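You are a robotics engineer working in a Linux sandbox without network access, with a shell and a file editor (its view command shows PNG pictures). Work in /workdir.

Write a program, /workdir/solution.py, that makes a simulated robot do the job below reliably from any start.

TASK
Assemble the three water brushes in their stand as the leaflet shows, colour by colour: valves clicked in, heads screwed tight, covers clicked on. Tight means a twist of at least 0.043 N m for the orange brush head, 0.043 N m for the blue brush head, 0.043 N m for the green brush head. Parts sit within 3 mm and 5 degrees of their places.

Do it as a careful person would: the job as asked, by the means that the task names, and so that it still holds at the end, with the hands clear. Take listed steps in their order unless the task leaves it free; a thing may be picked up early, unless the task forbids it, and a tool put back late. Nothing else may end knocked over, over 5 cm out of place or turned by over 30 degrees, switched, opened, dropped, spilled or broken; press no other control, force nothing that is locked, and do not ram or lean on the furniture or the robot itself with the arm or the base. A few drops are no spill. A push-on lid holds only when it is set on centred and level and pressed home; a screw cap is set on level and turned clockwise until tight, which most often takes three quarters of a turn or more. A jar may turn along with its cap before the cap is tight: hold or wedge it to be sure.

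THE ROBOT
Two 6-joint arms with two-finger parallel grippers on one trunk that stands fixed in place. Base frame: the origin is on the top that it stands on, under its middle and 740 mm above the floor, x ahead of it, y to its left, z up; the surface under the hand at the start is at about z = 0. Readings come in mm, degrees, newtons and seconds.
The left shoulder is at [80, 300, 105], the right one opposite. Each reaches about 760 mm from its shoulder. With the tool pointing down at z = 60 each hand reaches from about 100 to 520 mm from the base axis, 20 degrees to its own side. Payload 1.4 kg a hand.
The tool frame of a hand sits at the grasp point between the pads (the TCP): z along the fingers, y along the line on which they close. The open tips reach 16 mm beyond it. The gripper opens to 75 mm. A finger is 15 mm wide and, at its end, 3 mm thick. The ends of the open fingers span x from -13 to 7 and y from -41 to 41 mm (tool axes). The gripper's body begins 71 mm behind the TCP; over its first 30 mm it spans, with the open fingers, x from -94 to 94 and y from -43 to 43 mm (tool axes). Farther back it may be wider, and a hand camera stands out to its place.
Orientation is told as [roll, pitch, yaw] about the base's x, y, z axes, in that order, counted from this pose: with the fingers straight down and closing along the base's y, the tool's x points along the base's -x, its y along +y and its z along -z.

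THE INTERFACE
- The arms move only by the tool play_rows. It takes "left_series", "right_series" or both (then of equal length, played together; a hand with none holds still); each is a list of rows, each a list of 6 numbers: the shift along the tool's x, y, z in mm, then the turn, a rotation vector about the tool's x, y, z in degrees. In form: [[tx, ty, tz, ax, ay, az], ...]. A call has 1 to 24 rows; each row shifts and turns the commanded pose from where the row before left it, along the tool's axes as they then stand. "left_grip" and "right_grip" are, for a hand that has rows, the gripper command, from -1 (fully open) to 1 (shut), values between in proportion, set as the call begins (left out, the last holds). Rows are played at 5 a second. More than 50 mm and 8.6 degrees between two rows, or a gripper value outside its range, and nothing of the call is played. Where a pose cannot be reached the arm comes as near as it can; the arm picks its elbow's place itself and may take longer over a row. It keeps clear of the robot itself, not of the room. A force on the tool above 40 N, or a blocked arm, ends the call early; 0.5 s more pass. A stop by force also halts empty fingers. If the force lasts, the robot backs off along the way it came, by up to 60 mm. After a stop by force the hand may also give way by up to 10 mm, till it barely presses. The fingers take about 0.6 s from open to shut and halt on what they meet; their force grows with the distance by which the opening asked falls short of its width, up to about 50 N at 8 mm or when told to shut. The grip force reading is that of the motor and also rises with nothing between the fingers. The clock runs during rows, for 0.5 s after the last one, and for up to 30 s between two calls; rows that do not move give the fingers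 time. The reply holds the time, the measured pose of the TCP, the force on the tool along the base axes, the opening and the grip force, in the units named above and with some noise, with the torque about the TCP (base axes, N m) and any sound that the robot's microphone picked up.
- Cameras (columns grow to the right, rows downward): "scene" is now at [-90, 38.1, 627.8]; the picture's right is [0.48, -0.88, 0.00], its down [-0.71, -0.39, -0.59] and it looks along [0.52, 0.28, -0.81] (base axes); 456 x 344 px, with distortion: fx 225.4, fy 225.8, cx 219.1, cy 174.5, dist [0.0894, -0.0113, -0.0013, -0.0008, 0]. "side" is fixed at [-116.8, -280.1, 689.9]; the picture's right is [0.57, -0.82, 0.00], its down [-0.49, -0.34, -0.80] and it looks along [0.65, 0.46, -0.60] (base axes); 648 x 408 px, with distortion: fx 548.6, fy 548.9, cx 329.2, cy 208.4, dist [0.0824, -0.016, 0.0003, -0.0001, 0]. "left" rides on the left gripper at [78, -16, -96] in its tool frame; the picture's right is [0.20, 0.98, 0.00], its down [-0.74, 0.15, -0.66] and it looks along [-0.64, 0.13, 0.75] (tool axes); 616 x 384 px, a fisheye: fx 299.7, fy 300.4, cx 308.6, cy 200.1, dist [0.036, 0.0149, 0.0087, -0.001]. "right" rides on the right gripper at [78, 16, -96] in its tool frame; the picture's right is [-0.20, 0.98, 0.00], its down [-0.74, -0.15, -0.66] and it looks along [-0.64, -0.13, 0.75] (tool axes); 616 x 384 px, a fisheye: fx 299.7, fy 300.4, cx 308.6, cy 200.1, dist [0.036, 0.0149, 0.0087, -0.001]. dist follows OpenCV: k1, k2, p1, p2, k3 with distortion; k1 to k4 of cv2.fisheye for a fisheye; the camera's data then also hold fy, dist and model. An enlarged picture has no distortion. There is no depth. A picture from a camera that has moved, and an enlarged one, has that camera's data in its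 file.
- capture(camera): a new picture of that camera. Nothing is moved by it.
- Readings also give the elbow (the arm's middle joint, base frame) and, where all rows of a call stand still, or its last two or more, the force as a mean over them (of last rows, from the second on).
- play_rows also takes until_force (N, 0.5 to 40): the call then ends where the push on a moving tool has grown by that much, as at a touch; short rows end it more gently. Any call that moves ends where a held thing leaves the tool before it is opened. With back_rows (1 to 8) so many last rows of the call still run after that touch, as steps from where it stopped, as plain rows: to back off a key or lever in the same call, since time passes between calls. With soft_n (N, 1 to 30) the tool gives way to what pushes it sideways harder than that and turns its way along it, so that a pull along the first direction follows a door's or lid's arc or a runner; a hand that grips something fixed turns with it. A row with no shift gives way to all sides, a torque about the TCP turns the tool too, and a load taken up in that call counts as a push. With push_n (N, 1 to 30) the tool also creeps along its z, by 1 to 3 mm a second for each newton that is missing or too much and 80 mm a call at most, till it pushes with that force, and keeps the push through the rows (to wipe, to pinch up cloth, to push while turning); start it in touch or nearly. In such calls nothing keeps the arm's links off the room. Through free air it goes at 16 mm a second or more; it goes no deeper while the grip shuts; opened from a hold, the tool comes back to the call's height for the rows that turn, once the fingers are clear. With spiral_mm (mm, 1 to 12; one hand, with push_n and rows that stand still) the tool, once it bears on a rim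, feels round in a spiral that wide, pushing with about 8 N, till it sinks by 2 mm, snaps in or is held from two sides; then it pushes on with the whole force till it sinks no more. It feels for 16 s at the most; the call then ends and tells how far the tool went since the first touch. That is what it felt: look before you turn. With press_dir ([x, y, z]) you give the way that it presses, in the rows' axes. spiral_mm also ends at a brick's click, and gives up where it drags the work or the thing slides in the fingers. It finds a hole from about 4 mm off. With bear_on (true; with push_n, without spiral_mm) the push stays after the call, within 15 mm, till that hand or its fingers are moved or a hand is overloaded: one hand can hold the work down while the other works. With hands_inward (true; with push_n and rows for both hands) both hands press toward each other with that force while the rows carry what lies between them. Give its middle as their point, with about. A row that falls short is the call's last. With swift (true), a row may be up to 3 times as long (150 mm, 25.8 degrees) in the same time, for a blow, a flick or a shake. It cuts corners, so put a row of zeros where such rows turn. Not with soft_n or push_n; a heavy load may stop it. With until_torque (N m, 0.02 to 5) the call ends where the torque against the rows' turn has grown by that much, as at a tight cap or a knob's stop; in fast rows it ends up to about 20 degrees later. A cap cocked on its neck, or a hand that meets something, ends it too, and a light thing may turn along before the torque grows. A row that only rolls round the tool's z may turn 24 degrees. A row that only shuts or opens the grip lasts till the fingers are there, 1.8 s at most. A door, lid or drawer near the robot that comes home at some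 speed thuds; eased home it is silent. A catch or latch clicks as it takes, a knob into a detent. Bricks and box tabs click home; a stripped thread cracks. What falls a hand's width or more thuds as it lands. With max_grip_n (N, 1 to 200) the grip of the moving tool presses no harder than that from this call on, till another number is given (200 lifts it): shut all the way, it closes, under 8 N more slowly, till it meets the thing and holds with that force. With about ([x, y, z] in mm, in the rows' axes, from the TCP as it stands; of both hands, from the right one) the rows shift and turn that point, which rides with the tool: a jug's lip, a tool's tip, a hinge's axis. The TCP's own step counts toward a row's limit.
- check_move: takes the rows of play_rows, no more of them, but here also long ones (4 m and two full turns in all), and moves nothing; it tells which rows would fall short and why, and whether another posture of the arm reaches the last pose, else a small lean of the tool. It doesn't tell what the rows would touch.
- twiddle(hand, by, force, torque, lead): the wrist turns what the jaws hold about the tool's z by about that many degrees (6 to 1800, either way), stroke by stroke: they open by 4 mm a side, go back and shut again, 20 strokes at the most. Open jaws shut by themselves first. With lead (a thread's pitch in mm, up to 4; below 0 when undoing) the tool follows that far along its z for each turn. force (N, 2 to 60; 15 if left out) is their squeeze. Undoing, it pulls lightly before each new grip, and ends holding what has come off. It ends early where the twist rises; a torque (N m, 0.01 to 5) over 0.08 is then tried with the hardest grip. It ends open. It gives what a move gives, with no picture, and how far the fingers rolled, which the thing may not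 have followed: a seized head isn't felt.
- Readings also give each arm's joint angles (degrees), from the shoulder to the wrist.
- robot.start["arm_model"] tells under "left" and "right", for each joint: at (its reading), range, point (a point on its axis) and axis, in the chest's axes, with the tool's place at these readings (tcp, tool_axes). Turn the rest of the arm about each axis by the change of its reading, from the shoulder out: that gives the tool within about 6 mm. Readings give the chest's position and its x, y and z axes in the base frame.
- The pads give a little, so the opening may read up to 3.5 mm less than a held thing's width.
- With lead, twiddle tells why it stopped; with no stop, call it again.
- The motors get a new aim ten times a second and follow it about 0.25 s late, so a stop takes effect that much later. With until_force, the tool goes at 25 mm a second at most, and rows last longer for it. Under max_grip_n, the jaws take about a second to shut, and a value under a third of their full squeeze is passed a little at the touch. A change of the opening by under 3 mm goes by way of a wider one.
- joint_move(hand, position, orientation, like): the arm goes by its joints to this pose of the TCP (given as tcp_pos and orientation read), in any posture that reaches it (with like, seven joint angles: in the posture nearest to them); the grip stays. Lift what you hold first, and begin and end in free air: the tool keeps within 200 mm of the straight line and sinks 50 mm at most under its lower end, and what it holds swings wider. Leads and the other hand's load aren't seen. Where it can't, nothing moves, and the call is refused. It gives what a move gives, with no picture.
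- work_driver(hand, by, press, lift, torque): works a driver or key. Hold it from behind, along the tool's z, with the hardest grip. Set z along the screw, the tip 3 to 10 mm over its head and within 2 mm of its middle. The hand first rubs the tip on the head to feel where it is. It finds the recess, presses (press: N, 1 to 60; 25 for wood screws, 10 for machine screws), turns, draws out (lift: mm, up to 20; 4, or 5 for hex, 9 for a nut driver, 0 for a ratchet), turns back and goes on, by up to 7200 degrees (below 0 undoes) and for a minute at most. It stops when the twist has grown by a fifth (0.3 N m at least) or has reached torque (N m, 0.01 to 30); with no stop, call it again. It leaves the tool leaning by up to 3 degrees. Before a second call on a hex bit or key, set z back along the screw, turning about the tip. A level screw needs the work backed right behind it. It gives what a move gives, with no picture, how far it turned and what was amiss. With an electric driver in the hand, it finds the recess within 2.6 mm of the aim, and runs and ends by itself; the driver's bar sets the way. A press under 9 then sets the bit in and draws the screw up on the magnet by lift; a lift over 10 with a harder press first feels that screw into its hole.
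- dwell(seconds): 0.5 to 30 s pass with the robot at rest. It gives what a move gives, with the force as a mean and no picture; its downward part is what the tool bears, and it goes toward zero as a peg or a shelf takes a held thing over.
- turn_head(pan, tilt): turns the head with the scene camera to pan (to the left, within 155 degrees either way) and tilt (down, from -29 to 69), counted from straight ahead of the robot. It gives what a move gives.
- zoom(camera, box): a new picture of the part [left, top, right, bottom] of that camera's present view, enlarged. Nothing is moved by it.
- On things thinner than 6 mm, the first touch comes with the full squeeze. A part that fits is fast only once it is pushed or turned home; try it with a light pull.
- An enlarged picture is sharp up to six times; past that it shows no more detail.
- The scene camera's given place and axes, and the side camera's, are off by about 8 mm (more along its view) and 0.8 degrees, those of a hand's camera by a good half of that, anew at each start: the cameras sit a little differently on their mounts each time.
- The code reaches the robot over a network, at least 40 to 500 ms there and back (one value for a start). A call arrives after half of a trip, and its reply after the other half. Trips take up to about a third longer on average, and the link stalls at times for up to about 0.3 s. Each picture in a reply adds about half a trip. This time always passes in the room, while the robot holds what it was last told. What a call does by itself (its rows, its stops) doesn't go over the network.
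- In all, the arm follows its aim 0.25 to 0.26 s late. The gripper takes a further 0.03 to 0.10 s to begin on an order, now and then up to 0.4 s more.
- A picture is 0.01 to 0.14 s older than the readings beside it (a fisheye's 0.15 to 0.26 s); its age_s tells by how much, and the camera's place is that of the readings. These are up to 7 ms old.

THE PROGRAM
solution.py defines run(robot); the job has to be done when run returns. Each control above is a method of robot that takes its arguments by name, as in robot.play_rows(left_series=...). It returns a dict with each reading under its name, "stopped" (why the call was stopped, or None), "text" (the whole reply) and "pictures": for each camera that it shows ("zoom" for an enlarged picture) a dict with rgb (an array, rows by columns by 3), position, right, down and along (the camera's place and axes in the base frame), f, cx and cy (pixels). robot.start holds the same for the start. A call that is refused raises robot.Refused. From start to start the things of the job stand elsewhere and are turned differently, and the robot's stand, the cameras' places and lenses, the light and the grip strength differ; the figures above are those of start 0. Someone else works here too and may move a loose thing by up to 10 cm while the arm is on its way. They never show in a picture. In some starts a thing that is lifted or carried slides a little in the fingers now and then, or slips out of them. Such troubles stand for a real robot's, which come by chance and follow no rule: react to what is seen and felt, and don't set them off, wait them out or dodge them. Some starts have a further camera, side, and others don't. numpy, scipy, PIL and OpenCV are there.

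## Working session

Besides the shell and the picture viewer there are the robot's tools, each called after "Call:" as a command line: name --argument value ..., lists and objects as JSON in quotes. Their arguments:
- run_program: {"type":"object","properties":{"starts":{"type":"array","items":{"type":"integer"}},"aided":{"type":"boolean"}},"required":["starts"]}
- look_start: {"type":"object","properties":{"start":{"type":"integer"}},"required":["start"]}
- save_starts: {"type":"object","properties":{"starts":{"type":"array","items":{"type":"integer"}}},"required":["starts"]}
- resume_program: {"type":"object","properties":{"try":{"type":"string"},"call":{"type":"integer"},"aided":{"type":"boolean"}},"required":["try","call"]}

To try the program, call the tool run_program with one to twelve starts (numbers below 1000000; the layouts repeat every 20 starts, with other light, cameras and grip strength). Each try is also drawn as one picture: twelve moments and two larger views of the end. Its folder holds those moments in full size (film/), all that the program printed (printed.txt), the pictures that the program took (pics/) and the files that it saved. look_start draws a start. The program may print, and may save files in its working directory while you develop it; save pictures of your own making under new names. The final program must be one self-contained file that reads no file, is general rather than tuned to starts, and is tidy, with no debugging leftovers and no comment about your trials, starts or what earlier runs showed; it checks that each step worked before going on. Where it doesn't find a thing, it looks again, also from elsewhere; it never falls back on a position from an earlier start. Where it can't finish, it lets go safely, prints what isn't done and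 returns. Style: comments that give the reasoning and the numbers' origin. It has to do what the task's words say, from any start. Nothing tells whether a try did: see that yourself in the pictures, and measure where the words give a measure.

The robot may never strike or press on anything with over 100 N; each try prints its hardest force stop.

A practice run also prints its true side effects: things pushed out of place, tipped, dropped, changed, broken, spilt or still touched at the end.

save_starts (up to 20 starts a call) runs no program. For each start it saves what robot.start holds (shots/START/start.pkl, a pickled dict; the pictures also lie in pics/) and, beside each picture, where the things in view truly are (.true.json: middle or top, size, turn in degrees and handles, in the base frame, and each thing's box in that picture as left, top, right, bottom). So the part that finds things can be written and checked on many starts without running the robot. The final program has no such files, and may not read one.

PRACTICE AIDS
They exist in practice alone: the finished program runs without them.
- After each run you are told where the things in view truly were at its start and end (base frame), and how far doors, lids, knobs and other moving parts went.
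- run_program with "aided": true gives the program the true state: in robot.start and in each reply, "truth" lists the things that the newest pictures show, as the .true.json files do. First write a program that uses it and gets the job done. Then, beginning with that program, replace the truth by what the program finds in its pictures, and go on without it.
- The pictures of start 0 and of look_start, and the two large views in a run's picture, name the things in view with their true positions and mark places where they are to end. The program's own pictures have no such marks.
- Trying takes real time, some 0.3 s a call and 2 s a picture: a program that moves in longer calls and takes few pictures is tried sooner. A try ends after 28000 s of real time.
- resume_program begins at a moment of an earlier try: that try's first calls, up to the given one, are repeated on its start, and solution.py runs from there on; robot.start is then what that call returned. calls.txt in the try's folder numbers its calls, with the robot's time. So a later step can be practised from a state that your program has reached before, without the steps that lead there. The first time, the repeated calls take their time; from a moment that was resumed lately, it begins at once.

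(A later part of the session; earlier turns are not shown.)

```bash
cd /workdir; grep -v -e '---' layouts.txt | grep -v leaflet | sort | uniq -c; mkdir -p v; python3 -c "
import cv2,numpy as np
for cam in ['scene','side','left']:
    ims=[cv2.imread(f'shots/{s}/pics/000_{cam}.png') for s in range(20)]
    h,w=ims[0].shape[:2]
    ims=[cv2.resize(i,(456,int(456*h/w))) for i in ims]
    cv2.imwrite(f'v/all_{cam}.png',np.vstack([np.hstack(ims[r*4:r*4+4]) for r in range(5)]))
"
```

```text
     20     blue bristle cover [205.0, 130.0, 33.0] [17.0, 17.0, 48.0] 180.0 0 
     20     blue brush barrel [721.0, 129.0, 22.0] [15.0, 15.0, 104.0] 90.0 90 
     20     blue brush head [270.0, 190.0, 40.0] [16.0, 16.0, 62.0] 180.0 0 
     20     blue brush valve [335.0, 250.0, 22.0] [11.0, 11.0, 24.0] 180.0 0 
     20     brush project board [485.0, 160.0, 12.0] [680.0, 320.0, 23.0] 180.0 0 
     20     green bristle cover [205.0, 250.0, 33.0] [17.0, 17.0, 48.0] 180.0 0 
     20     green brush barrel [721.0, 249.0, 22.0] [15.0, 15.0, 104.0] 90.0 90 
     20     green brush head [270.0, 130.0, 42.0] [16.0, 16.0, 65.0] 180.0 0 
     20     green brush valve [335.0, 190.0, 22.0] [11.0, 11.0, 24.0] 180.0 0 
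     20     orange bristle cover [205.0, 190.0, 33.0] [17.0, 17.0, 48.0] 180.0 0 
     20     orange brush barrel [721.0, 189.0, 22.0] [15.0, 15.0, 104.0] 90.0 90 
     20     orange brush head [270.0, 250.0, 39.0] [16.0, 16.0, 59.0] 180.0 0 
     20     orange brush valve [335.0, 130.0, 22.0] [11.0, 11.0, 24.0] 180.0 0 
     20     water brush stand [485.0, 180.0, 29.0] [200.0, 70.0, 40.0] 180.0 0 
```

View /workdir/v/all_scene.png

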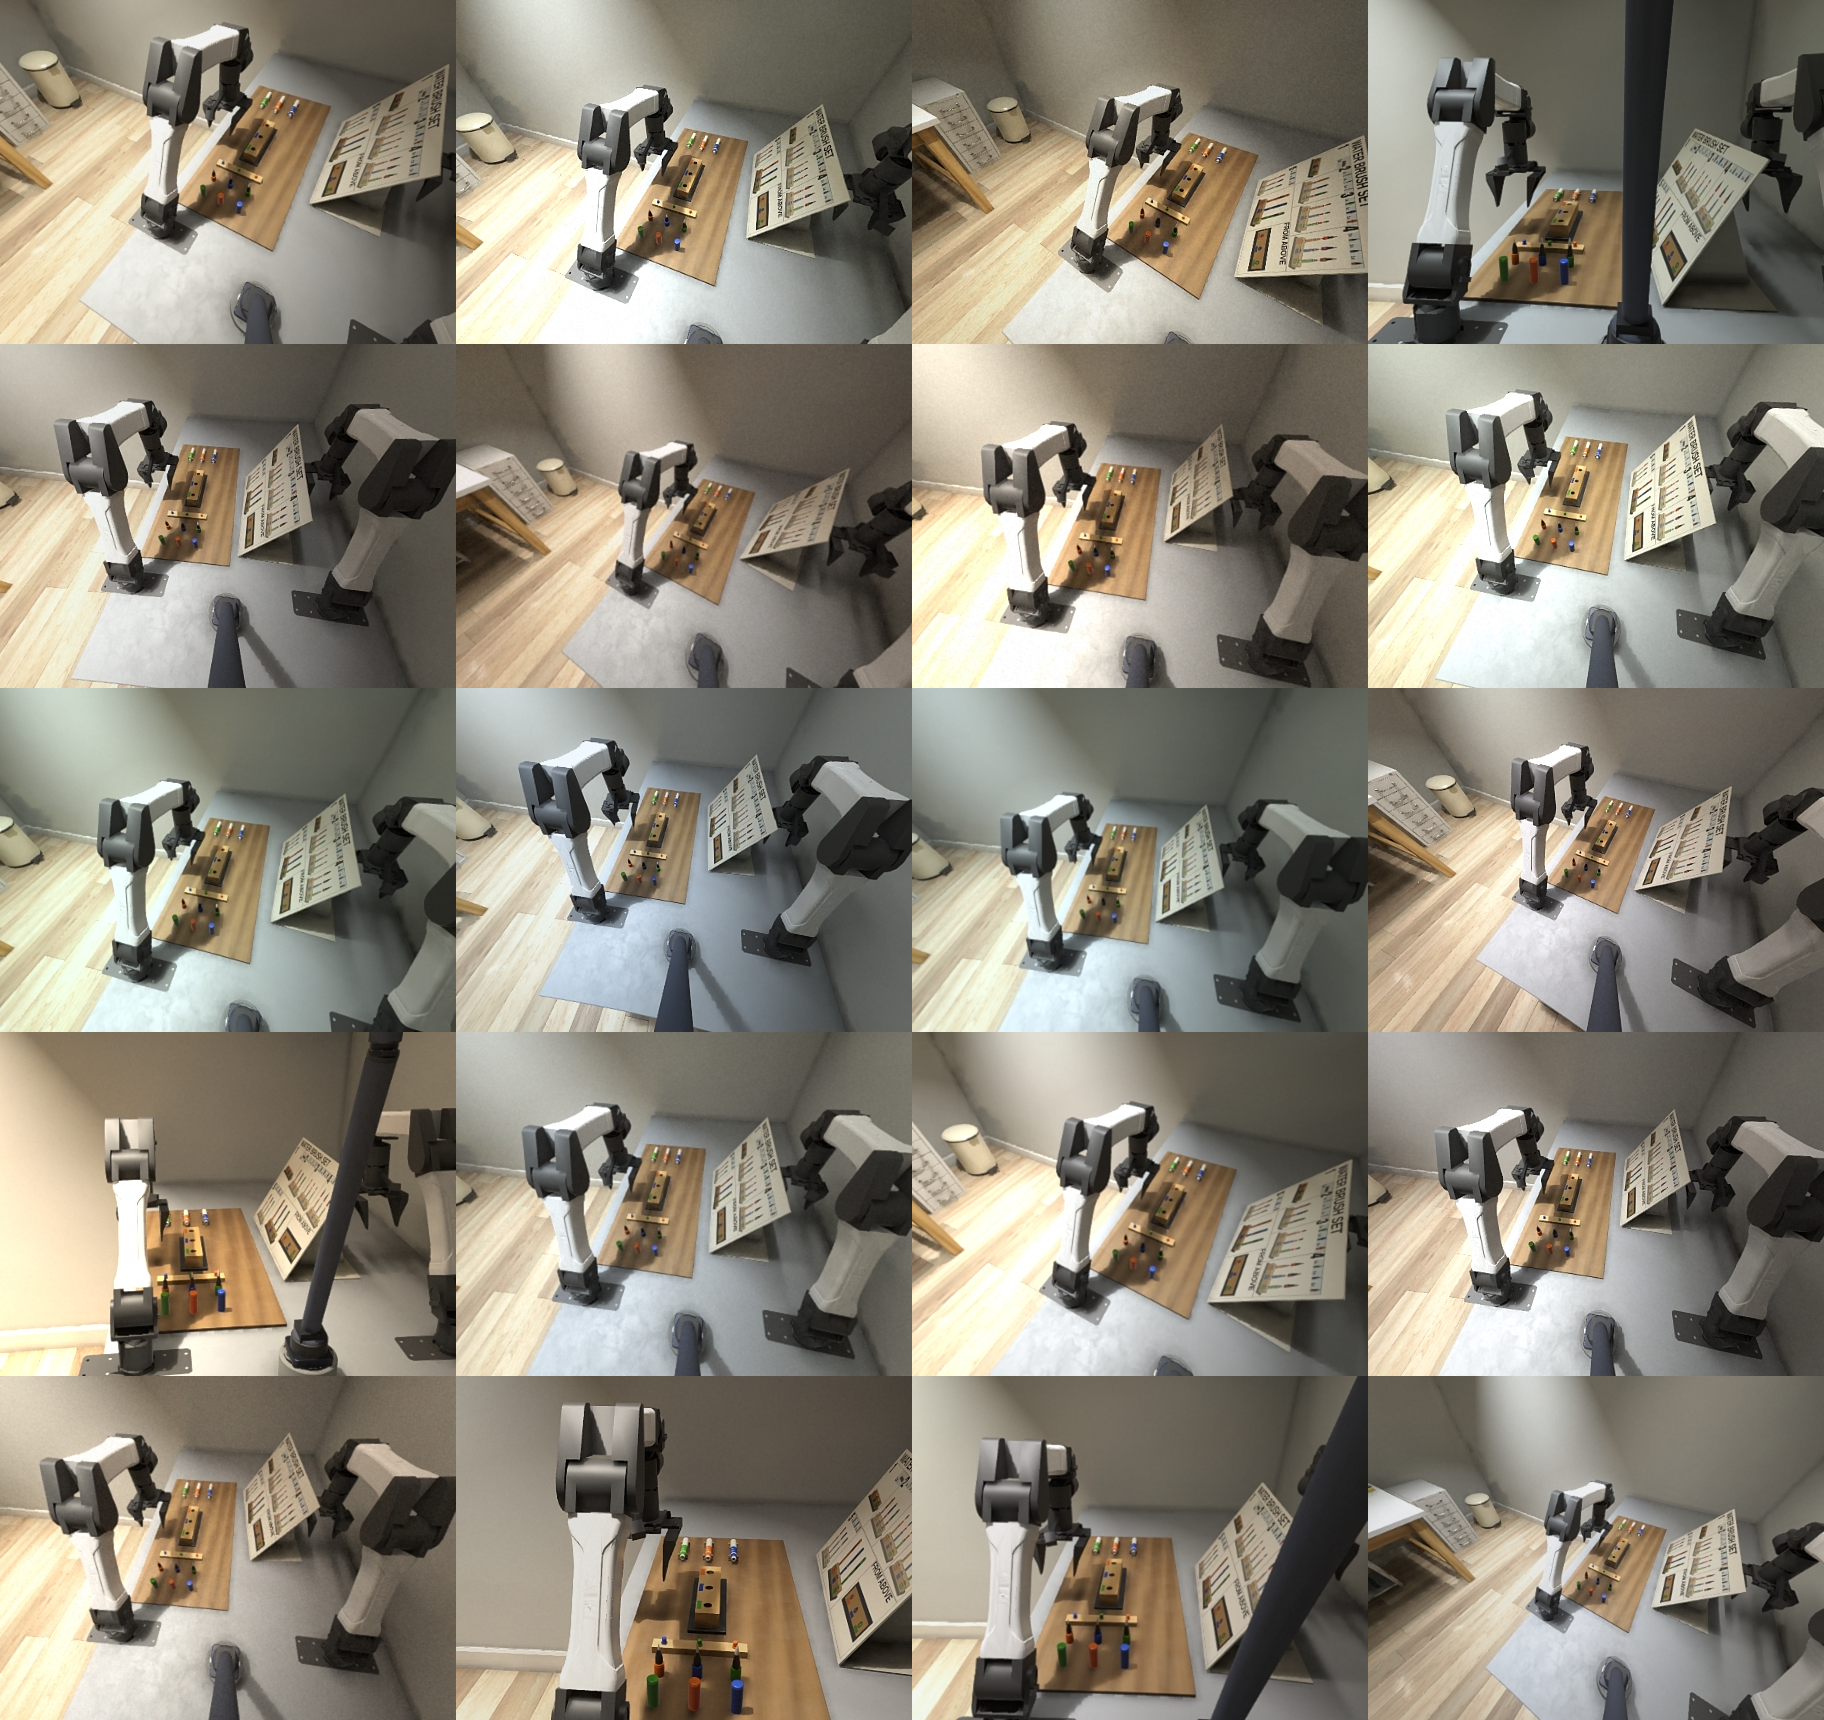

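View /workdir/v/all_left.png

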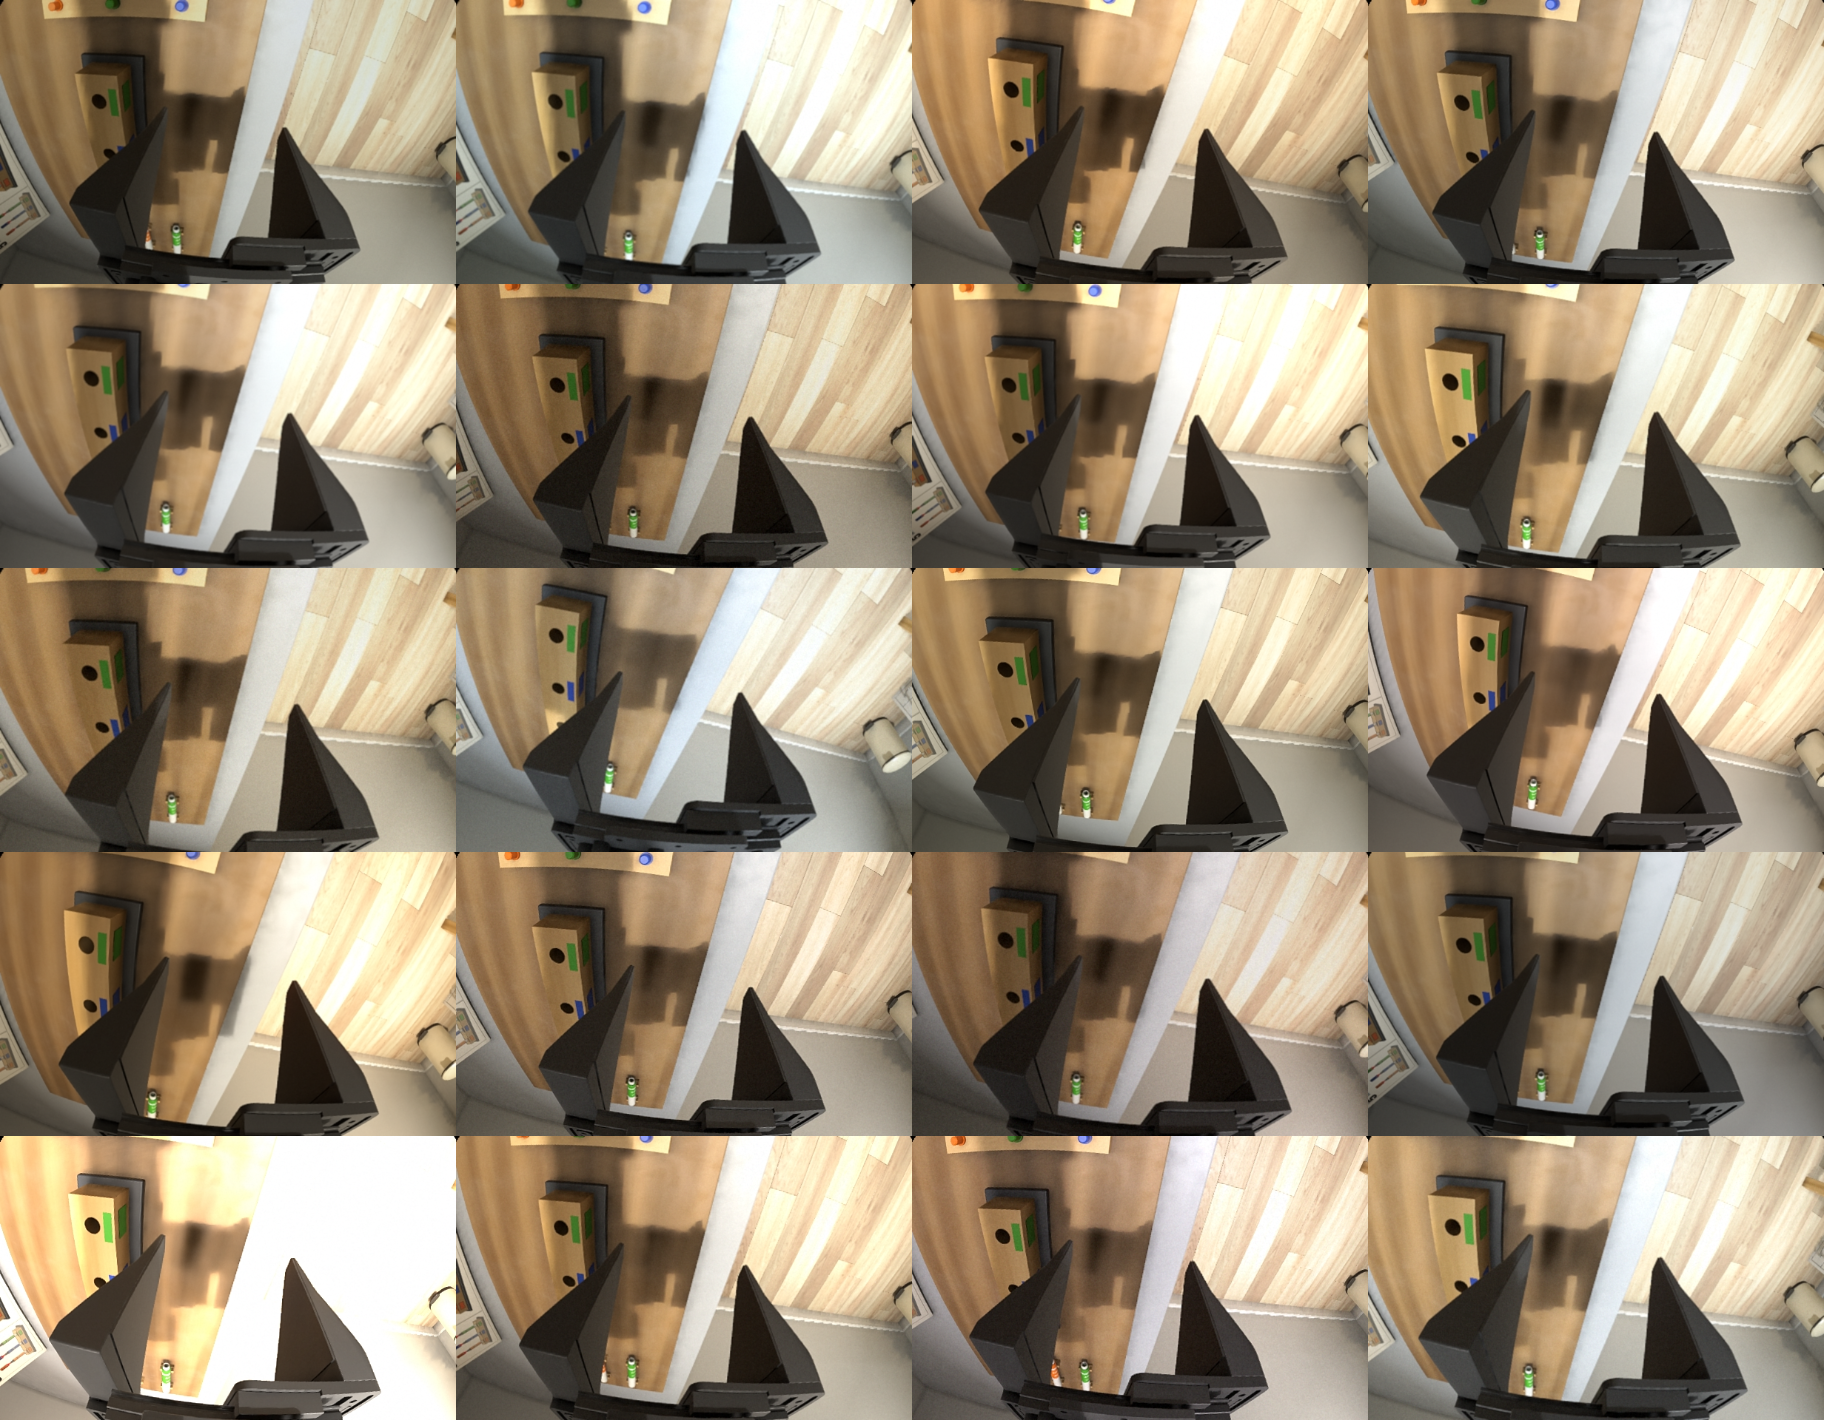

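```bash
cd /workdir; cat > solution.py <<'EOF'
import numpy as np, cv2
def run(robot):
    r=robot.zoom(camera='scene', box=[305,60,456,240]); print(r['text']); print({k:(v if k!='rgb' else v.shape) for k,v in r['pictures']['zoom'].items()})
    r=robot.zoom(camera='side', box=[330,155,430,225])
    r=robot.zoom(camera='side', box=[255,205,365,300])
    r=robot.zoom(camera='side', box=[155,270,305,390])
    r=robot.zoom(camera='left', box=[110,80,213,144]); print({k:(v if k!='rgb' else v.shape) for k,v in r['pictures']['zoom'].items()})
    r=robot.play_rows(left_series=[[0,0,-40,0,0,0]]*4); print(r['text']); print(r.keys(), r['pictures'].keys())
    r=robot.joint_move(hand='left', position=[520,150,260], orientation=[-30,0,-90]); print(r['text'])
    r=robot.capture(camera='left')
    r=robot.check_move(left_series=[[0,0,-40,0,0,0]]*4); print(r)
    print([a for a in dir(robot)])
EOF
```

```text
(no output)
```

Call:
run_program --starts '[0]'

```text
start 0: the program crashed; ended at 3 s after 7 calls; force stops 0; side effects: none; picture: runs/003_start0/film.png
truly, at the start (base frame, mm): orange brush barrel middle [721.0, 189.0, 22.0], turned 90.0 degrees; blue brush barrel middle [721.0, 129.0, 22.0], turned 90.0 degrees; green brush barrel middle [721.0, 249.0, 22.0], turned 90.0 degrees; orange brush valve middle [335.0, 130.0, 22.0], turned 180.0 degrees; orange brush head middle [270.0, 250.0, 39.0], turned 180.0 degrees; orange bristle cover middle [205.0, 190.0, 33.0], turned 180.0 degrees; blue brush valve middle [335.0, 250.0, 22.0], turned 180.0 degrees; blue brush head middle [270.0, 190.0, 40.0], turned 180.0 degrees; blue bristle cover middle [205.0, 130.0, 33.0], turned 180.0 degrees; green brush valve middle [335.0, 190.0, 22.0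], turned 180.0 degrees; green brush head middle [270.0, 130.0, 42.0], turned 180.0 degrees; green bristle cover middle [205.0, 250.0, 33.0], turned 180.0 degrees; water brush stand middle [485.0, 180.0, 29.0], turned 180.0 degrees; brush project board middle [485.0, 160.0, 12.0], turned 180.0 degrees; water brush leaflet middle [538.0, -149.0, 133.0], turned 178.0 degrees
truly, at the end (base frame, mm): orange brush barrel middle [721.0, 189.0, 22.0], turned 90.0 degrees; blue brush barrel middle [721.0, 129.0, 22.0], turned 90.0 degrees; green brush barrel middle [721.0, 249.0, 22.0], turned 90.0 degrees; orange brush valve middle [335.0, 130.0, 22.0], turned 180.0 degrees; orange brush head middle [270.0, 250.0, 39.0], turned 180.0 degrees; orange bristle cover middle [205.0, 190.0, 33.0], turned 180.0 degrees; blue brush valve middle [335.0, 250.0, 22.0], turned 180.0 degrees; blue brush head middle [270.0, 190.0, 40.0], turned 180.0 degrees; blue bristle cover middle [205.0, 130.0, 33.0], turned 180.0 degrees; green brush valve middle [335.0, 190.0, 22.0], turned 180.0 degrees; green brush head middle [270.0, 130.0, 42.0], turned 180.0 degrees; green bristle cover middle [205.0, 250.0, 33.0], turned 180.0 degrees; water brush stand middle [485.0, 180.0, 29.0], turned 180.0 degrees; water brush leaflet middle [538.0, -149.0, 133.0], turned 178.0 degrees; brush project board middle [485.0, 160.0, 12.0], turned 180.0 degrees
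y([-0.7078, -0.3854, -0.5921]), 'along': array([ 0.52  ,  0.2831, -0.8059]), 'f': 447.0, 'cx': 16.4, 'cy': 219.2, 'age_s': 0.084, 'rgb': (347, 456, 3)}
{'position': array([321.7, 280.3, 209.8]), 'right': array([-0.2037,  0.9791, -0.0028]), 'down': array([0.7472, 0.1573, 0.6457]), 'along': array([ 0.6326,  0.1295, -0.7636]), 'f': 1306.9, 'cx': 1050.2, 'cy': 751.9, 'age_s': 0.204, 'rgb': (616, 616, 3)}
time_s: 2.5
left_tcp_pos: [397.7, 296.2, 150.7]
left_orientation: [-0.4, 0.2, 0.1]
left_contact_force: [2.2, 0.0, 0.1]
left_wrist_torque: [-0.03, 0.05, 0.0]
left_opening: 74.9
left_gripper_force: 0.0
left_joint angles: [0.4, 25.9, 0.0, 66.9, 87.5, 89.6, 0.4]
left_elbow: [195.0, 299.1, 343.0]
left hand out of reach, approached as far as the arm can: row 2 (row 2: joint 4 at its end (1 is at the shoulder); short by 42.0 mm and 0.0 degrees)
right_tcp_pos: [399.0, -296.6, 118.6]
right_orientation: [0.5, 1.5, 0.8]
right_contact_force: [-0.5, 0.3, 0.3]
right_wrist_torque: [0.01, -0.01, 0.0]
right_opening: 74.9
right_gripper_force: 0.0
right_joint angles: [0.5, 26.5, 0.0, 73.6, 81.5, 89.6, -0.3]
right_elbow: [198.1, -298.8, 341.0]
left joints allow a turn about the tool's z of: [120.0, -120.0]
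chest position: [-0.0, 0.1, 105.1]
chest axes: [[1.0, 0.0, 0.0], [0.0, 1.0, 0.0], [0.0, 0.0, 1.0]]
head pan, tilt: [28.6, 53.7]
dict_keys(['stopped', 'text', 'time_s', 'left_tcp_pos', 'left_orientation', 'left_contact_force', 'left_wrist_torque', 'left_opening', 'left_gripper_force', 'left_joint angles', 'left_elbow', 'left hand out of reach, approached as far as the arm can', 'right_tcp_pos', 'right_orientation', 'right_contact_force', 'right_wrist_torque', 'right_opening', 'right_gripper_force', 'right_joint angles', 'right_elbow', "left joints allow a turn about the tool's z of", 'chest position', 'chest axes', 'head pan, tilt', 'pictures']) dict_keys([])
Traceback (most recent call last):
  File "solution.py", line 9, in run
    r=robot.joint_move(hand='left', position=[520,150,260], orientation=[-30,0,-90]); print(r['text'])
Refused: it found no way there; nothing moved
```

```bash
cd /workdir; ls runs/003_start0 runs/003_start0/pics; cat runs/003_start0/calls.txt; head -c 1500 runs/003_start0/printed.txt
```

```text
runs/003_start0:
calls.txt
film
film.png
pics
printed.txt
solution.py

runs/003_start0/pics:
000_left.json
000_left.png
000_right.json
000_right.png
000_scene.json
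000_scene.png
000_side.json
000_side.png
001_zoom.json
001_zoom.png
002_zoom.json
002_zoom.png
003_zoom.json
003_zoom.png
004_zoom.json
004_zoom.png
005_zoom.json
005_zoom.png
1 0.1 s zoom
2 0.4 s zoom
3 0.8 s zoom
4 1.1 s zoom
5 1.3 s zoom
6 2.5 s play_rows
1.98 times; it has an f, cx and cy of its own
{'position': array([-90. ,  38.1, 627.8]), 'right': array([ 0.4782, -0.8783,  0.    ]), 'down': array([-0.7078, -0.3854, -0.5921]), 'along': array([ 0.52  ,  0.2831, -0.8059]), 'f': 447.0, 'cx': 16.4, 'cy': 219.2, 'age_s': 0.084, 'rgb': (347, 456, 3)}
{'position': array([321.7, 280.3, 209.8]), 'right': array([-0.2037,  0.9791, -0.0028]), 'down': array([0.7472, 0.1573, 0.6457]), 'along': array([ 0.6326,  0.1295, -0.7636]), 'f': 1306.9, 'cx': 1050.2, 'cy': 751.9, 'age_s': 0.204, 'rgb': (616, 616, 3)}
time_s: 2.5
left_tcp_pos: [397.7, 296.2, 150.7]
left_orientation: [-0.4, 0.2, 0.1]
left_contact_force: [2.2, 0.0, 0.1]
left_wrist_torque: [-0.03, 0.05, 0.0]
left_opening: 74.9
left_gripper_force: 0.0
left_joint angles: [0.4, 25.9, 0.0, 66.9, 87.5, 89.6, 0.4]
left_elbow: [195.0, 299.1, 343.0]
left hand out of reach, approached as far as the arm can: row 2 (row 2: joint 4 at its end (1 is at the shoulder); short by 42.0 mm and 0.0 degrees)
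right_tcp_pos: [399.0, -296.6, 118.6]
right_orientation: [0.5, 1.5, 0.8]
right_contact_force: [-0.5, 0.3, 0.3]
right_wrist_torque: [0.01, -0.01, 0.0]
right_opening: 74.9
right_gripper_force: 0.0
right_joint angles: [0.5, 26.5, 0.0, 73.6, 81.5, 89.6, -0.3]
right_elbow: [198.1, -298.8, 341.0]
left joints allow a turn about the tool's z of: [120.0, -120.0]
chest position: [-0.0, 0.1, 105.1]
chest axes: [[1.0, 0.0, 0.0], [0.0, 1.0, 0.0], [0.0, 0.0, 1.0]]
head pan, tilt: [28.6, 53.7]
dict_keys(['stopped', 't
```

View /workdir/runs/003_start0/pics/001_zoom.png

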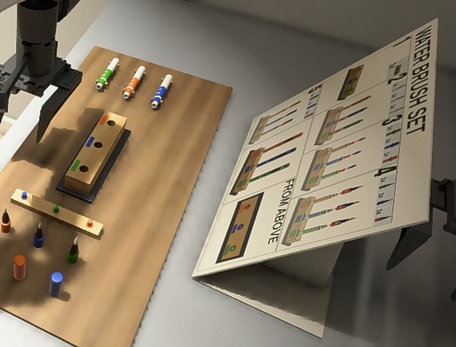

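View /workdir/runs/003_start0/pics/002_zoom.png

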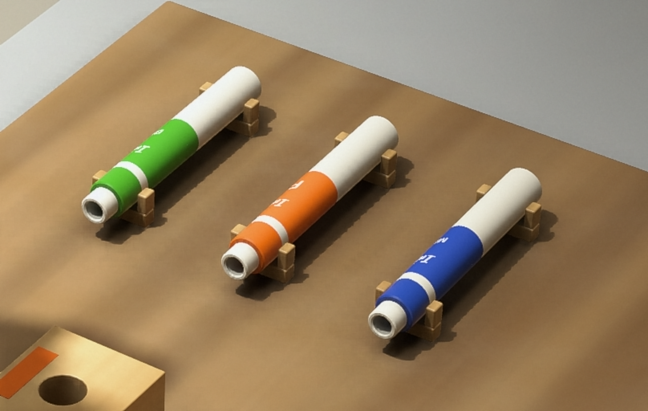

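View /workdir/runs/003_start0/pics/003_zoom.png

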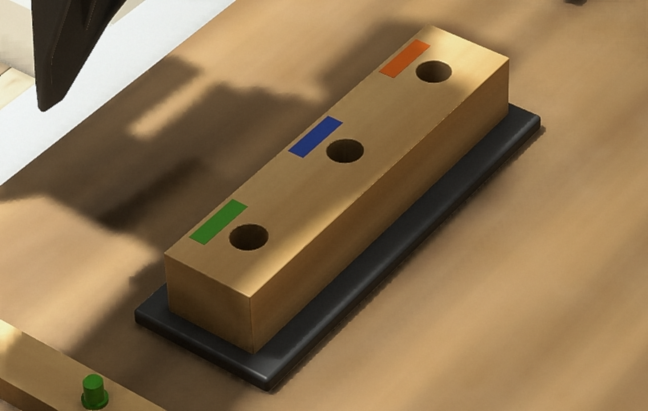

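View /workdir/runs/003_start0/pics/004_zoom.png

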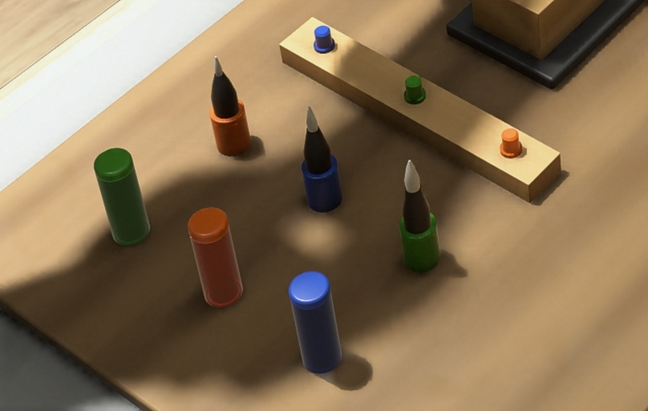

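```bash
cd /workdir; cat > t1.py <<'EOF'
from kin import *
np.set_printoptions(precision=1,suppress=True)
a=Arm(load(0))
cam=np.array([78,-16,-96.]); along=np.array([-0.64,0.13,0.75])
for p,o in [([420,100,170],[0,-30,-60]),([480,120,170],[0,-30,-90]),([500,100,170],[0,-25,-90]),([480,100,170],[0,-40,-90])]:
    R=ori2R(o); q,e=a.ik(np.array(p,float),R,a.at); print(p,o,q,round(e,1),p+R@cam,R@along*100)
EOF
python3 t1.py
```

```text
[420, 100, 170] [0, -30, -60] [ 25.5  16.2  77.4  60.9  73.6 -30.7] 0.0 [348.4 192.1 214.1] [ 57.7 -74.  -33. ]
[480, 120, 170] [0, -30, -90] [ 17.8  44.   32.7  88.   61.6 -69.6] 28.9 [464.  235.5 214.1] [ 13.  -92.9 -33. ]
[500, 100, 170] [0, -25, -90] [ 21.1  47.   28.4  82.4  66.8 -66.7] 78.8 [484.  211.3 224. ] [ 13.  -89.7 -40.9]
[480, 100, 170] [0, -40, -90] [ 16.8  38.4  45.6  82.4  52.  -68.5] 0.0 [464.  221.5 193.4] [ 13.  -97.2 -16.3]
```

```bash
cd /workdir; cat > solution.py <<'EOF'
import numpy as np, cv2
def show(r):
    print(r['time_s'],r['stopped'],r['left_tcp_pos'],r['left_orientation'],r['left_contact_force'],r['left_wrist_torque'],r['left_opening'],r['left_joint angles'])
def run(robot):
    r=robot.play_rows(left_series=[[0,0,-30,0,0,0]]); show(r)
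    for k in range(3):
        r=robot.play_rows(left_series=[[0,0,0,0,0,0]]); show(r)
    r=robot.joint_move(hand='left', position=[480,120,190], orientation=[0,-45,-85]); show(r)
    for k in range(3):
        r=robot.play_rows(left_series=[[0,0,0,0,0,0]]); show(r)
    r=robot.capture(camera='left')
    r=robot.zoom(camera='left', box=[120,40,300,160])
    r=robot.zoom(camera='left', box=[280,40,460,160])
    r=robot.zoom(camera='side', box=[220,80,440,260])
    print(robot.check_move(left_series=[[0,0,-40,0,0,0]]*4))
EOF
```

```text
(no output)
```

Call:
run_program --starts '[0]'

```text
start 0: the program ran to its end; ended at 9 s after 13 calls; force stops 0; side effects: none; picture: runs/004_start0/film.png
truly, at the start (base frame, mm): orange brush barrel middle [721.0, 189.0, 22.0], turned 90.0 degrees; blue brush barrel middle [721.0, 129.0, 22.0], turned 90.0 degrees; green brush barrel middle [721.0, 249.0, 22.0], turned 90.0 degrees; orange brush valve middle [335.0, 130.0, 22.0], turned 180.0 degrees; orange brush head middle [270.0, 250.0, 39.0], turned 180.0 degrees; orange bristle cover middle [205.0, 190.0, 33.0], turned 180.0 degrees; blue brush valve middle [335.0, 250.0, 22.0], turned 180.0 degrees; blue brush head middle [270.0, 190.0, 40.0], turned 180.0 degrees; blue bristle cover middle [205.0, 130.0, 33.0], turned 180.0 degrees; green brush valve middle [335.0, 190.0, 22.0], turned 180.0 degrees; green brush head middle [270.0, 130.0, 42.0], turned 180.0 degrees; green bristle cover middle [205.0, 250.0, 33.0], turned 180.0 degrees; water brush stand middle [485.0, 180.0, 29.0], turned 180.0 degrees; brush project board middle [485.0, 160.0, 12.0], turned 180.0 degrees; water brush leaflet middle [538.0, -149.0, 133.0], turned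 178.0 degrees
truly, at the end (base frame, mm): orange brush barrel middle [721.0, 189.0, 22.0], turned 90.0 degrees; blue brush barrel middle [721.0, 129.0, 22.0], turned 90.0 degrees; green brush barrel middle [721.0, 249.0, 22.0], turned 90.0 degrees; orange brush valve middle [335.0, 130.0, 22.0], turned 180.0 degrees; orange brush head middle [270.0, 250.0, 39.0], turned 180.0 degrees; orange bristle cover middle [205.0, 190.0, 33.0], turned 180.0 degrees; blue brush valve middle [335.0, 250.0, 22.0], turned 180.0 degrees; blue brush head middle [270.0, 190.0, 40.0], turned 180.0 degrees; blue bristle cover middle [205.0, 130.0, 33.0], turned 180.0 degrees; green brush valve middle [335.0, 190.0, 22.0], turned 180.0 degrees; green brush head middle [270.0, 130.0, 42.0], turned 180.0 degrees; green bristle cover middle [205.0, 250.0, 33.0], turned 180.0 degrees; water brush stand middle [485.0, 180.0, 29.0], turned 180.0 degrees; brush project board middle [485.0, 160.0, 12.0], turned 180.0 degrees; water brush leaflet middle [538.0, -149.0, 133.0], turned 178.0 degrees
0.9 None [398.2, 295.2, 144.0] [-0.4, 0.3, -0.1] [1.2, 0.4, -0.6] [-0.03, 0.01, -0.03] 74.9 [0.5, 25.8, 0.0, 68.6, 85.9, 89.6, 0.4]
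1.8 None [398.9, 296.0, 143.7] [-0.4, 0.2, 0.0] [-1.2, 0.6, -0.4] [-0.02, -0.02, 0.02] 74.9 [0.4, 25.8, 0.0, 68.6, 85.8, 89.6, 0.4]
2.7 None [398.9, 296.1, 143.7] [-0.4, 0.2, 0.0] [-0.5, -0.4, -0.7] [-0.01, 0.0, -0.01] 74.9 [0.4, 25.8, 0.0, 68.6, 85.8, 89.6, 0.4]
3.6 None [398.9, 296.1, 143.7] [-0.4, 0.2, 0.0] [-1.5, 0.3, -0.5] [0.06, -0.03, 0.0] 74.9 [0.4, 25.8, 0.0, 68.6, 85.8, 89.6, 0.4]
4.9 None [479.5, 120.0, 190.4] [0.1, -45.0, -85.0] [0.3, 0.4, 0.1] [0.06, 0.06, -0.01] 74.9 [12.9, 32.5, 0.0, 52.3, 78.1, 47.8, -65.4]
5.8 None [479.4, 120.6, 190.1] [0.1, -44.9, -84.9] [0.3, 0.1, 0.4] [0.04, -0.01, -0.02] 74.9 [12.8, 32.5, 0.0, 52.3, 78.1, 47.8, -65.4]
6.8 None [479.4, 120.6, 190.1] [0.1, -44.9, -84.9] [-0.4, 0.4, 0.4] [0.04, 0.01, 0.0] 74.9 [12.8, 32.5, 0.0, 52.3, 78.1, 47.8, -65.4]
7.7 None [479.4, 120.5, 190.1] [0.1, -44.9, -84.9] [-0.6, 0.7, 0.2] [-0.01, 0.04, -0.02] 74.9 [12.8, 32.5, 0.0, 52.3, 78.1, 47.8, -65.4]
{'stopped': None, 'text': 'left hand would fall short: row 1, 2, 3, 4 (row 1: joint 4 at its end (1 is at the shoulder); short by 7.0 mm and 0.0 degrees; no clear posture reaches the last pose from here; it does with the tool turned by [2.0, -21.0, 21.0] degrees about the base axes)', 'left hand would fall short': 'row 1, 2, 3, 4 (row 1: joint 4 at its end (1 is at the shoulder); short by 7.0 mm and 0.0 degrees; no clear posture reaches the last pose from here; it does with the tool turned by [2.0, -21.0, 21.0] degrees about the base axes)', 'pictures': {}}
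```

```bash
cd /workdir; ls runs/004_start0/pics runs/004_start0/film; python3 -c "
import cv2,glob
for f in sorted(glob.glob('runs/004_start0/pics/*'))+sorted(glob.glob('runs/004_start0/film/*'))+['runs/004_start0/film.png']:
    if f.endswith('png'): print(f,cv2.imread(f).shape)
"
```

```text
runs/004_start0/film:
00_0s.png
01_0s.png
02_0s.png
03_6s.png
04_6s.png
05_6s.png
06_6s.png
07_6s.png
08_6s.png
09_9s.png
10_9s.png
11_9s.png

runs/004_start0/pics:
000_left.json
000_left.png
000_right.json
000_right.png
000_scene.json
000_scene.png
000_side.json
000_side.png
010_left.json
010_left.png
011_zoom.json
011_zoom.png
012_zoom.json
012_zoom.png
013_zoom.json
013_zoom.png
runs/004_start0/pics/000_left.png (384, 616, 3)
runs/004_start0/pics/000_right.png (384, 616, 3)
runs/004_start0/pics/000_scene.png (344, 456, 3)
runs/004_start0/pics/000_side.png (408, 648, 3)
runs/004_start0/pics/010_left.png (384, 616, 3)
runs/004_start0/pics/011_zoom.png (616, 616, 3)
runs/004_start0/pics/012_zoom.png (616, 616, 3)
runs/004_start0/pics/013_zoom.png (411, 648, 3)
runs/004_start0/film/00_0s.png (400, 640, 3)
runs/004_start0/film/01_0s.png (400, 640, 3)
runs/004_start0/film/02_0s.png (400, 640, 3)
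runs/004_start0/film/03_6s.png (400, 640, 3)
runs/004_start0/film/04_6s.png (400, 640, 3)
runs/004_start0/film/05_6s.png (400, 640, 3)
runs/004_start0/film/06_6s.png (400, 640, 3)
runs/004_start0/film/07_6s.png (400, 640, 3)
runs/004_start0/film/08_6s.png (400, 640, 3)
runs/004_start0/film/09_9s.png (400, 640, 3)
runs/004_start0/film/10_9s.png (400, 640, 3)
runs/004_start0/film/11_9s.png (400, 640, 3)
runs/004_start0/film.png (1000, 1280, 3)
```

View /workdir/runs/004_start0/film.png

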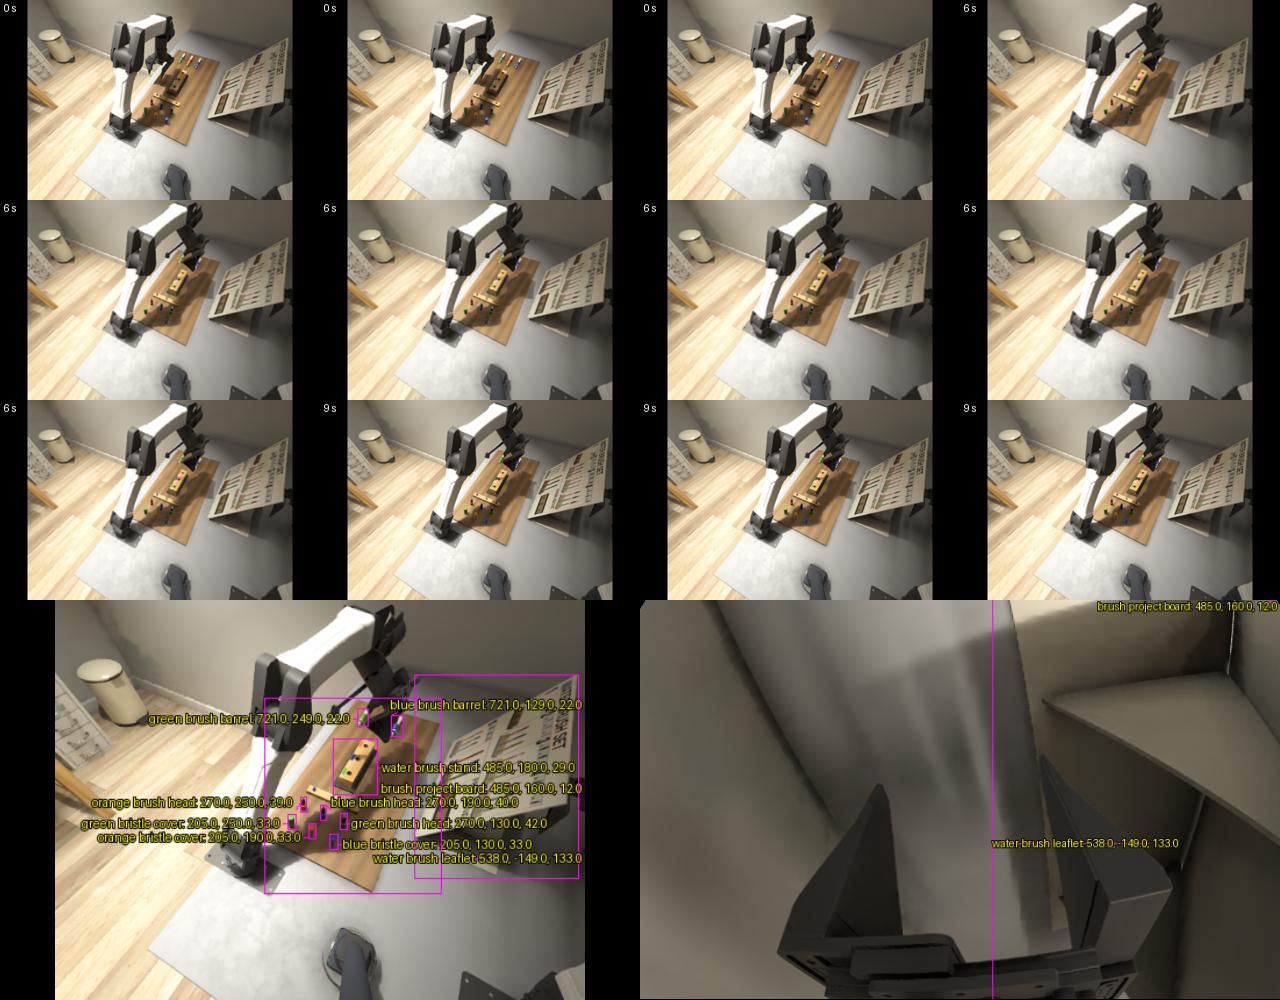

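```bash
cd /workdir; python3 -c "
import cv2,numpy as np
p='runs/004_start0/pics/'
a=cv2.imread(p+'012_zoom.png')[::-1,::-1]; b=cv2.imread(p+'011_zoom.png')[::-1,::-1]
c=cv2.imread(p+'010_left.png')[::-1,::-1]; d=cv2.imread(p+'013_zoom.png')[:384,:616]
cv2.imwrite('v/a.png',np.vstack([np.hstack([a,b]),np.hstack([c,d])]))
"
```

```text
(no output)
```

View /workdir/v/a.png

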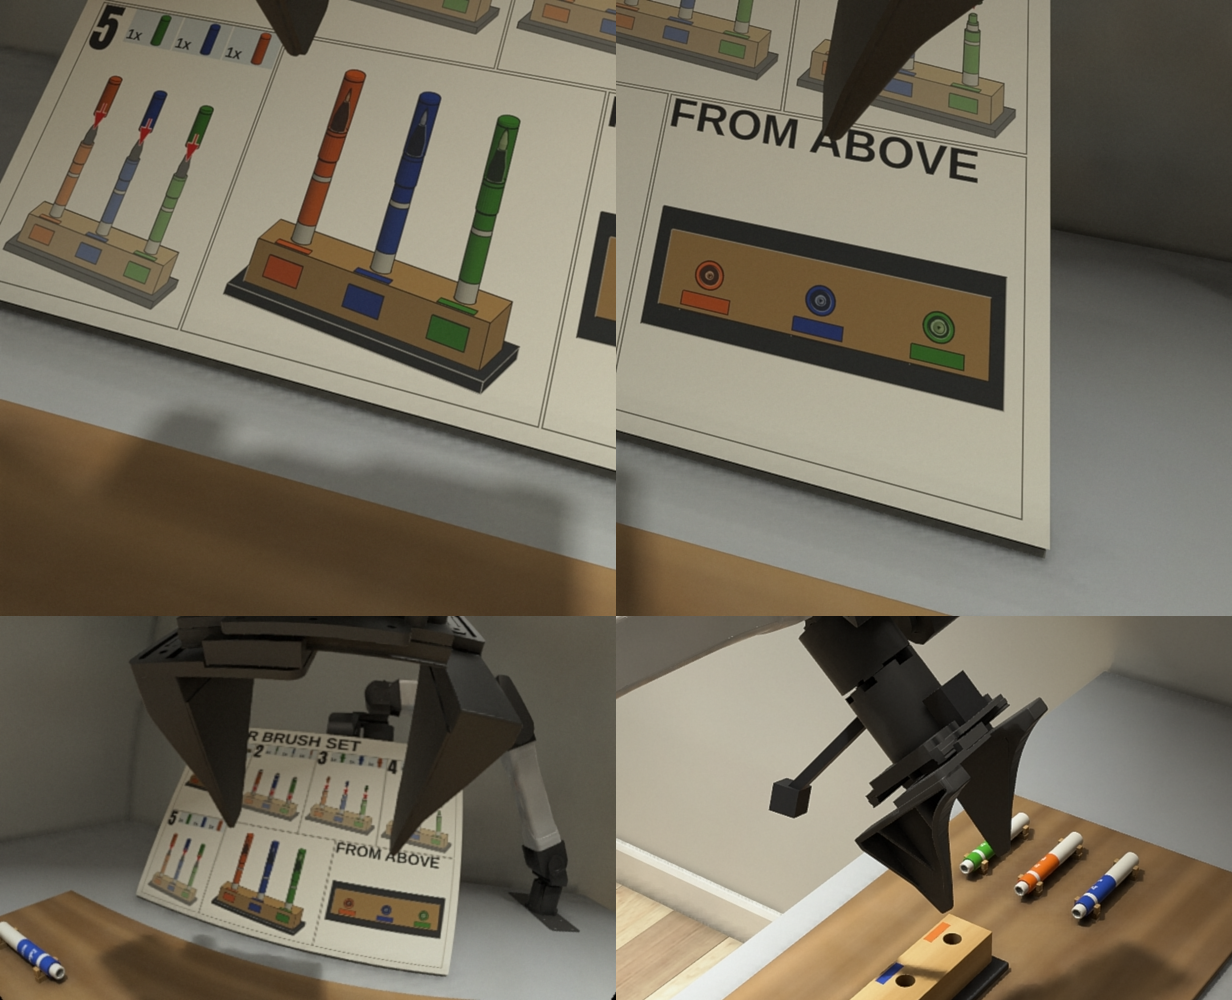

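```bash
cd /workdir; cat > solution.py <<'EOF'
import numpy as np, cv2
def show(r):
    print(r['time_s'],r['stopped'],r['left_tcp_pos'],r['left_orientation'],r['left_contact_force'],r['left_wrist_torque'],r['left_opening'],r['left_joint angles'])
def run(robot):
    r=robot.play_rows(left_series=[[0,0,-30,0,0,0]]); show(r)
    r=robot.joint_move(hand='left', position=[520,80,290], orientation=[0,-65,-75]); show(r)
    r=robot.capture(camera='left')
    r=robot.zoom(camera='left', box=[90,20,230,160])
    r=robot.zoom(camera='left', box=[200,20,340,160])
    r=robot.zoom(camera='left', box=[300,20,440,160])
EOF
```

```text
(no output)
```

Call:
run_program --starts '[0]'

```text
start 0: the program ran to its end; ended at 3 s after 6 calls; force stops 0; side effects: none; picture: runs/005_start0/film.png
truly, at the start (base frame, mm): orange brush barrel middle [721.0, 189.0, 22.0], turned 90.0 degrees; blue brush barrel middle [721.0, 129.0, 22.0], turned 90.0 degrees; green brush barrel middle [721.0, 249.0, 22.0], turned 90.0 degrees; orange brush valve middle [335.0, 130.0, 22.0], turned 180.0 degrees; orange brush head middle [270.0, 250.0, 39.0], turned 180.0 degrees; orange bristle cover middle [205.0, 190.0, 33.0], turned 180.0 degrees; blue brush valve middle [335.0, 250.0, 22.0], turned 180.0 degrees; blue brush head middle [270.0, 190.0, 40.0], turned 180.0 degrees; blue bristle cover middle [205.0, 130.0, 33.0], turned 180.0 degrees; green brush valve middle [335.0, 190.0, 22.0], turned 180.0 degrees; green brush head middle [270.0, 130.0, 42.0], turned 180.0 degrees; green bristle cover middle [205.0, 250.0, 33.0], turned 180.0 degrees; water brush stand middle [485.0, 180.0, 29.0], turned 180.0 degrees; brush project board middle [485.0, 160.0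, 12.0], turned 180.0 degrees; water brush leaflet middle [538.0, -149.0, 133.0], turned 178.0 degrees
truly, at the end (base frame, mm): orange brush barrel middle [721.0, 189.0, 22.0], turned 90.0 degrees; blue brush barrel middle [721.0, 129.0, 22.0], turned 90.0 degrees; green brush barrel middle [721.0, 249.0, 22.0], turned 90.0 degrees; orange brush valve middle [335.0, 130.0, 22.0], turned 180.0 degrees; orange brush head middle [270.0, 250.0, 39.0], turned 180.0 degrees; orange bristle cover middle [205.0, 190.0, 33.0], turned 180.0 degrees; blue brush valve middle [335.0, 250.0, 22.0], turned 180.0 degrees; blue brush head middle [270.0, 190.0, 40.0], turned 180.0 degrees; blue bristle cover middle [205.0, 130.0, 33.0], turned 180.0 degrees; green brush valve middle [335.0, 190.0, 22.0], turned 180.0 degrees; green brush head middle [270.0, 130.0, 42.0], turned 180.0 degrees; green bristle cover middle [205.0, 250.0, 33.0], turned 180.0 degrees; water brush leaflet middle [538.0, -149.0, 133.0], turned 178.0 degrees; water brush stand middle [485.0, 180.0, 29.0], turned 180.0 degrees; brush project board middle [485.0, 160.0, 12.0], turned 180.0 degrees
0.9 None [398.2, 296.5, 143.6] [-0.4, 0.4, 0.1] [-1.7, 0.0, -1.9] [-0.03, 0.0, 0.0] 74.9 [0.3, 25.8, 0.0, 68.6, 86.0, 89.6, 0.4]
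2.1 None [520.0, 79.7, 290.8] [0.1, -65.0, -74.8] [-6.7, -0.2, -4.3] [-0.01, -0.05, 0.08] 74.9 [12.3, 33.5, 0.0, 39.6, 62.0, 36.6, -39.0]
```

```bash
cd /workdir; python3 -c "
import cv2,numpy as np,glob
p=sorted(glob.glob('runs/*'))[-1]+'/pics/'
z=[cv2.imread(f)[::-1,::-1] for f in sorted(glob.glob(p+'*zoom.png'))][::-1]
cv2.imwrite('v/a.png',np.hstack(z))
"
```

```text
(no output)
```

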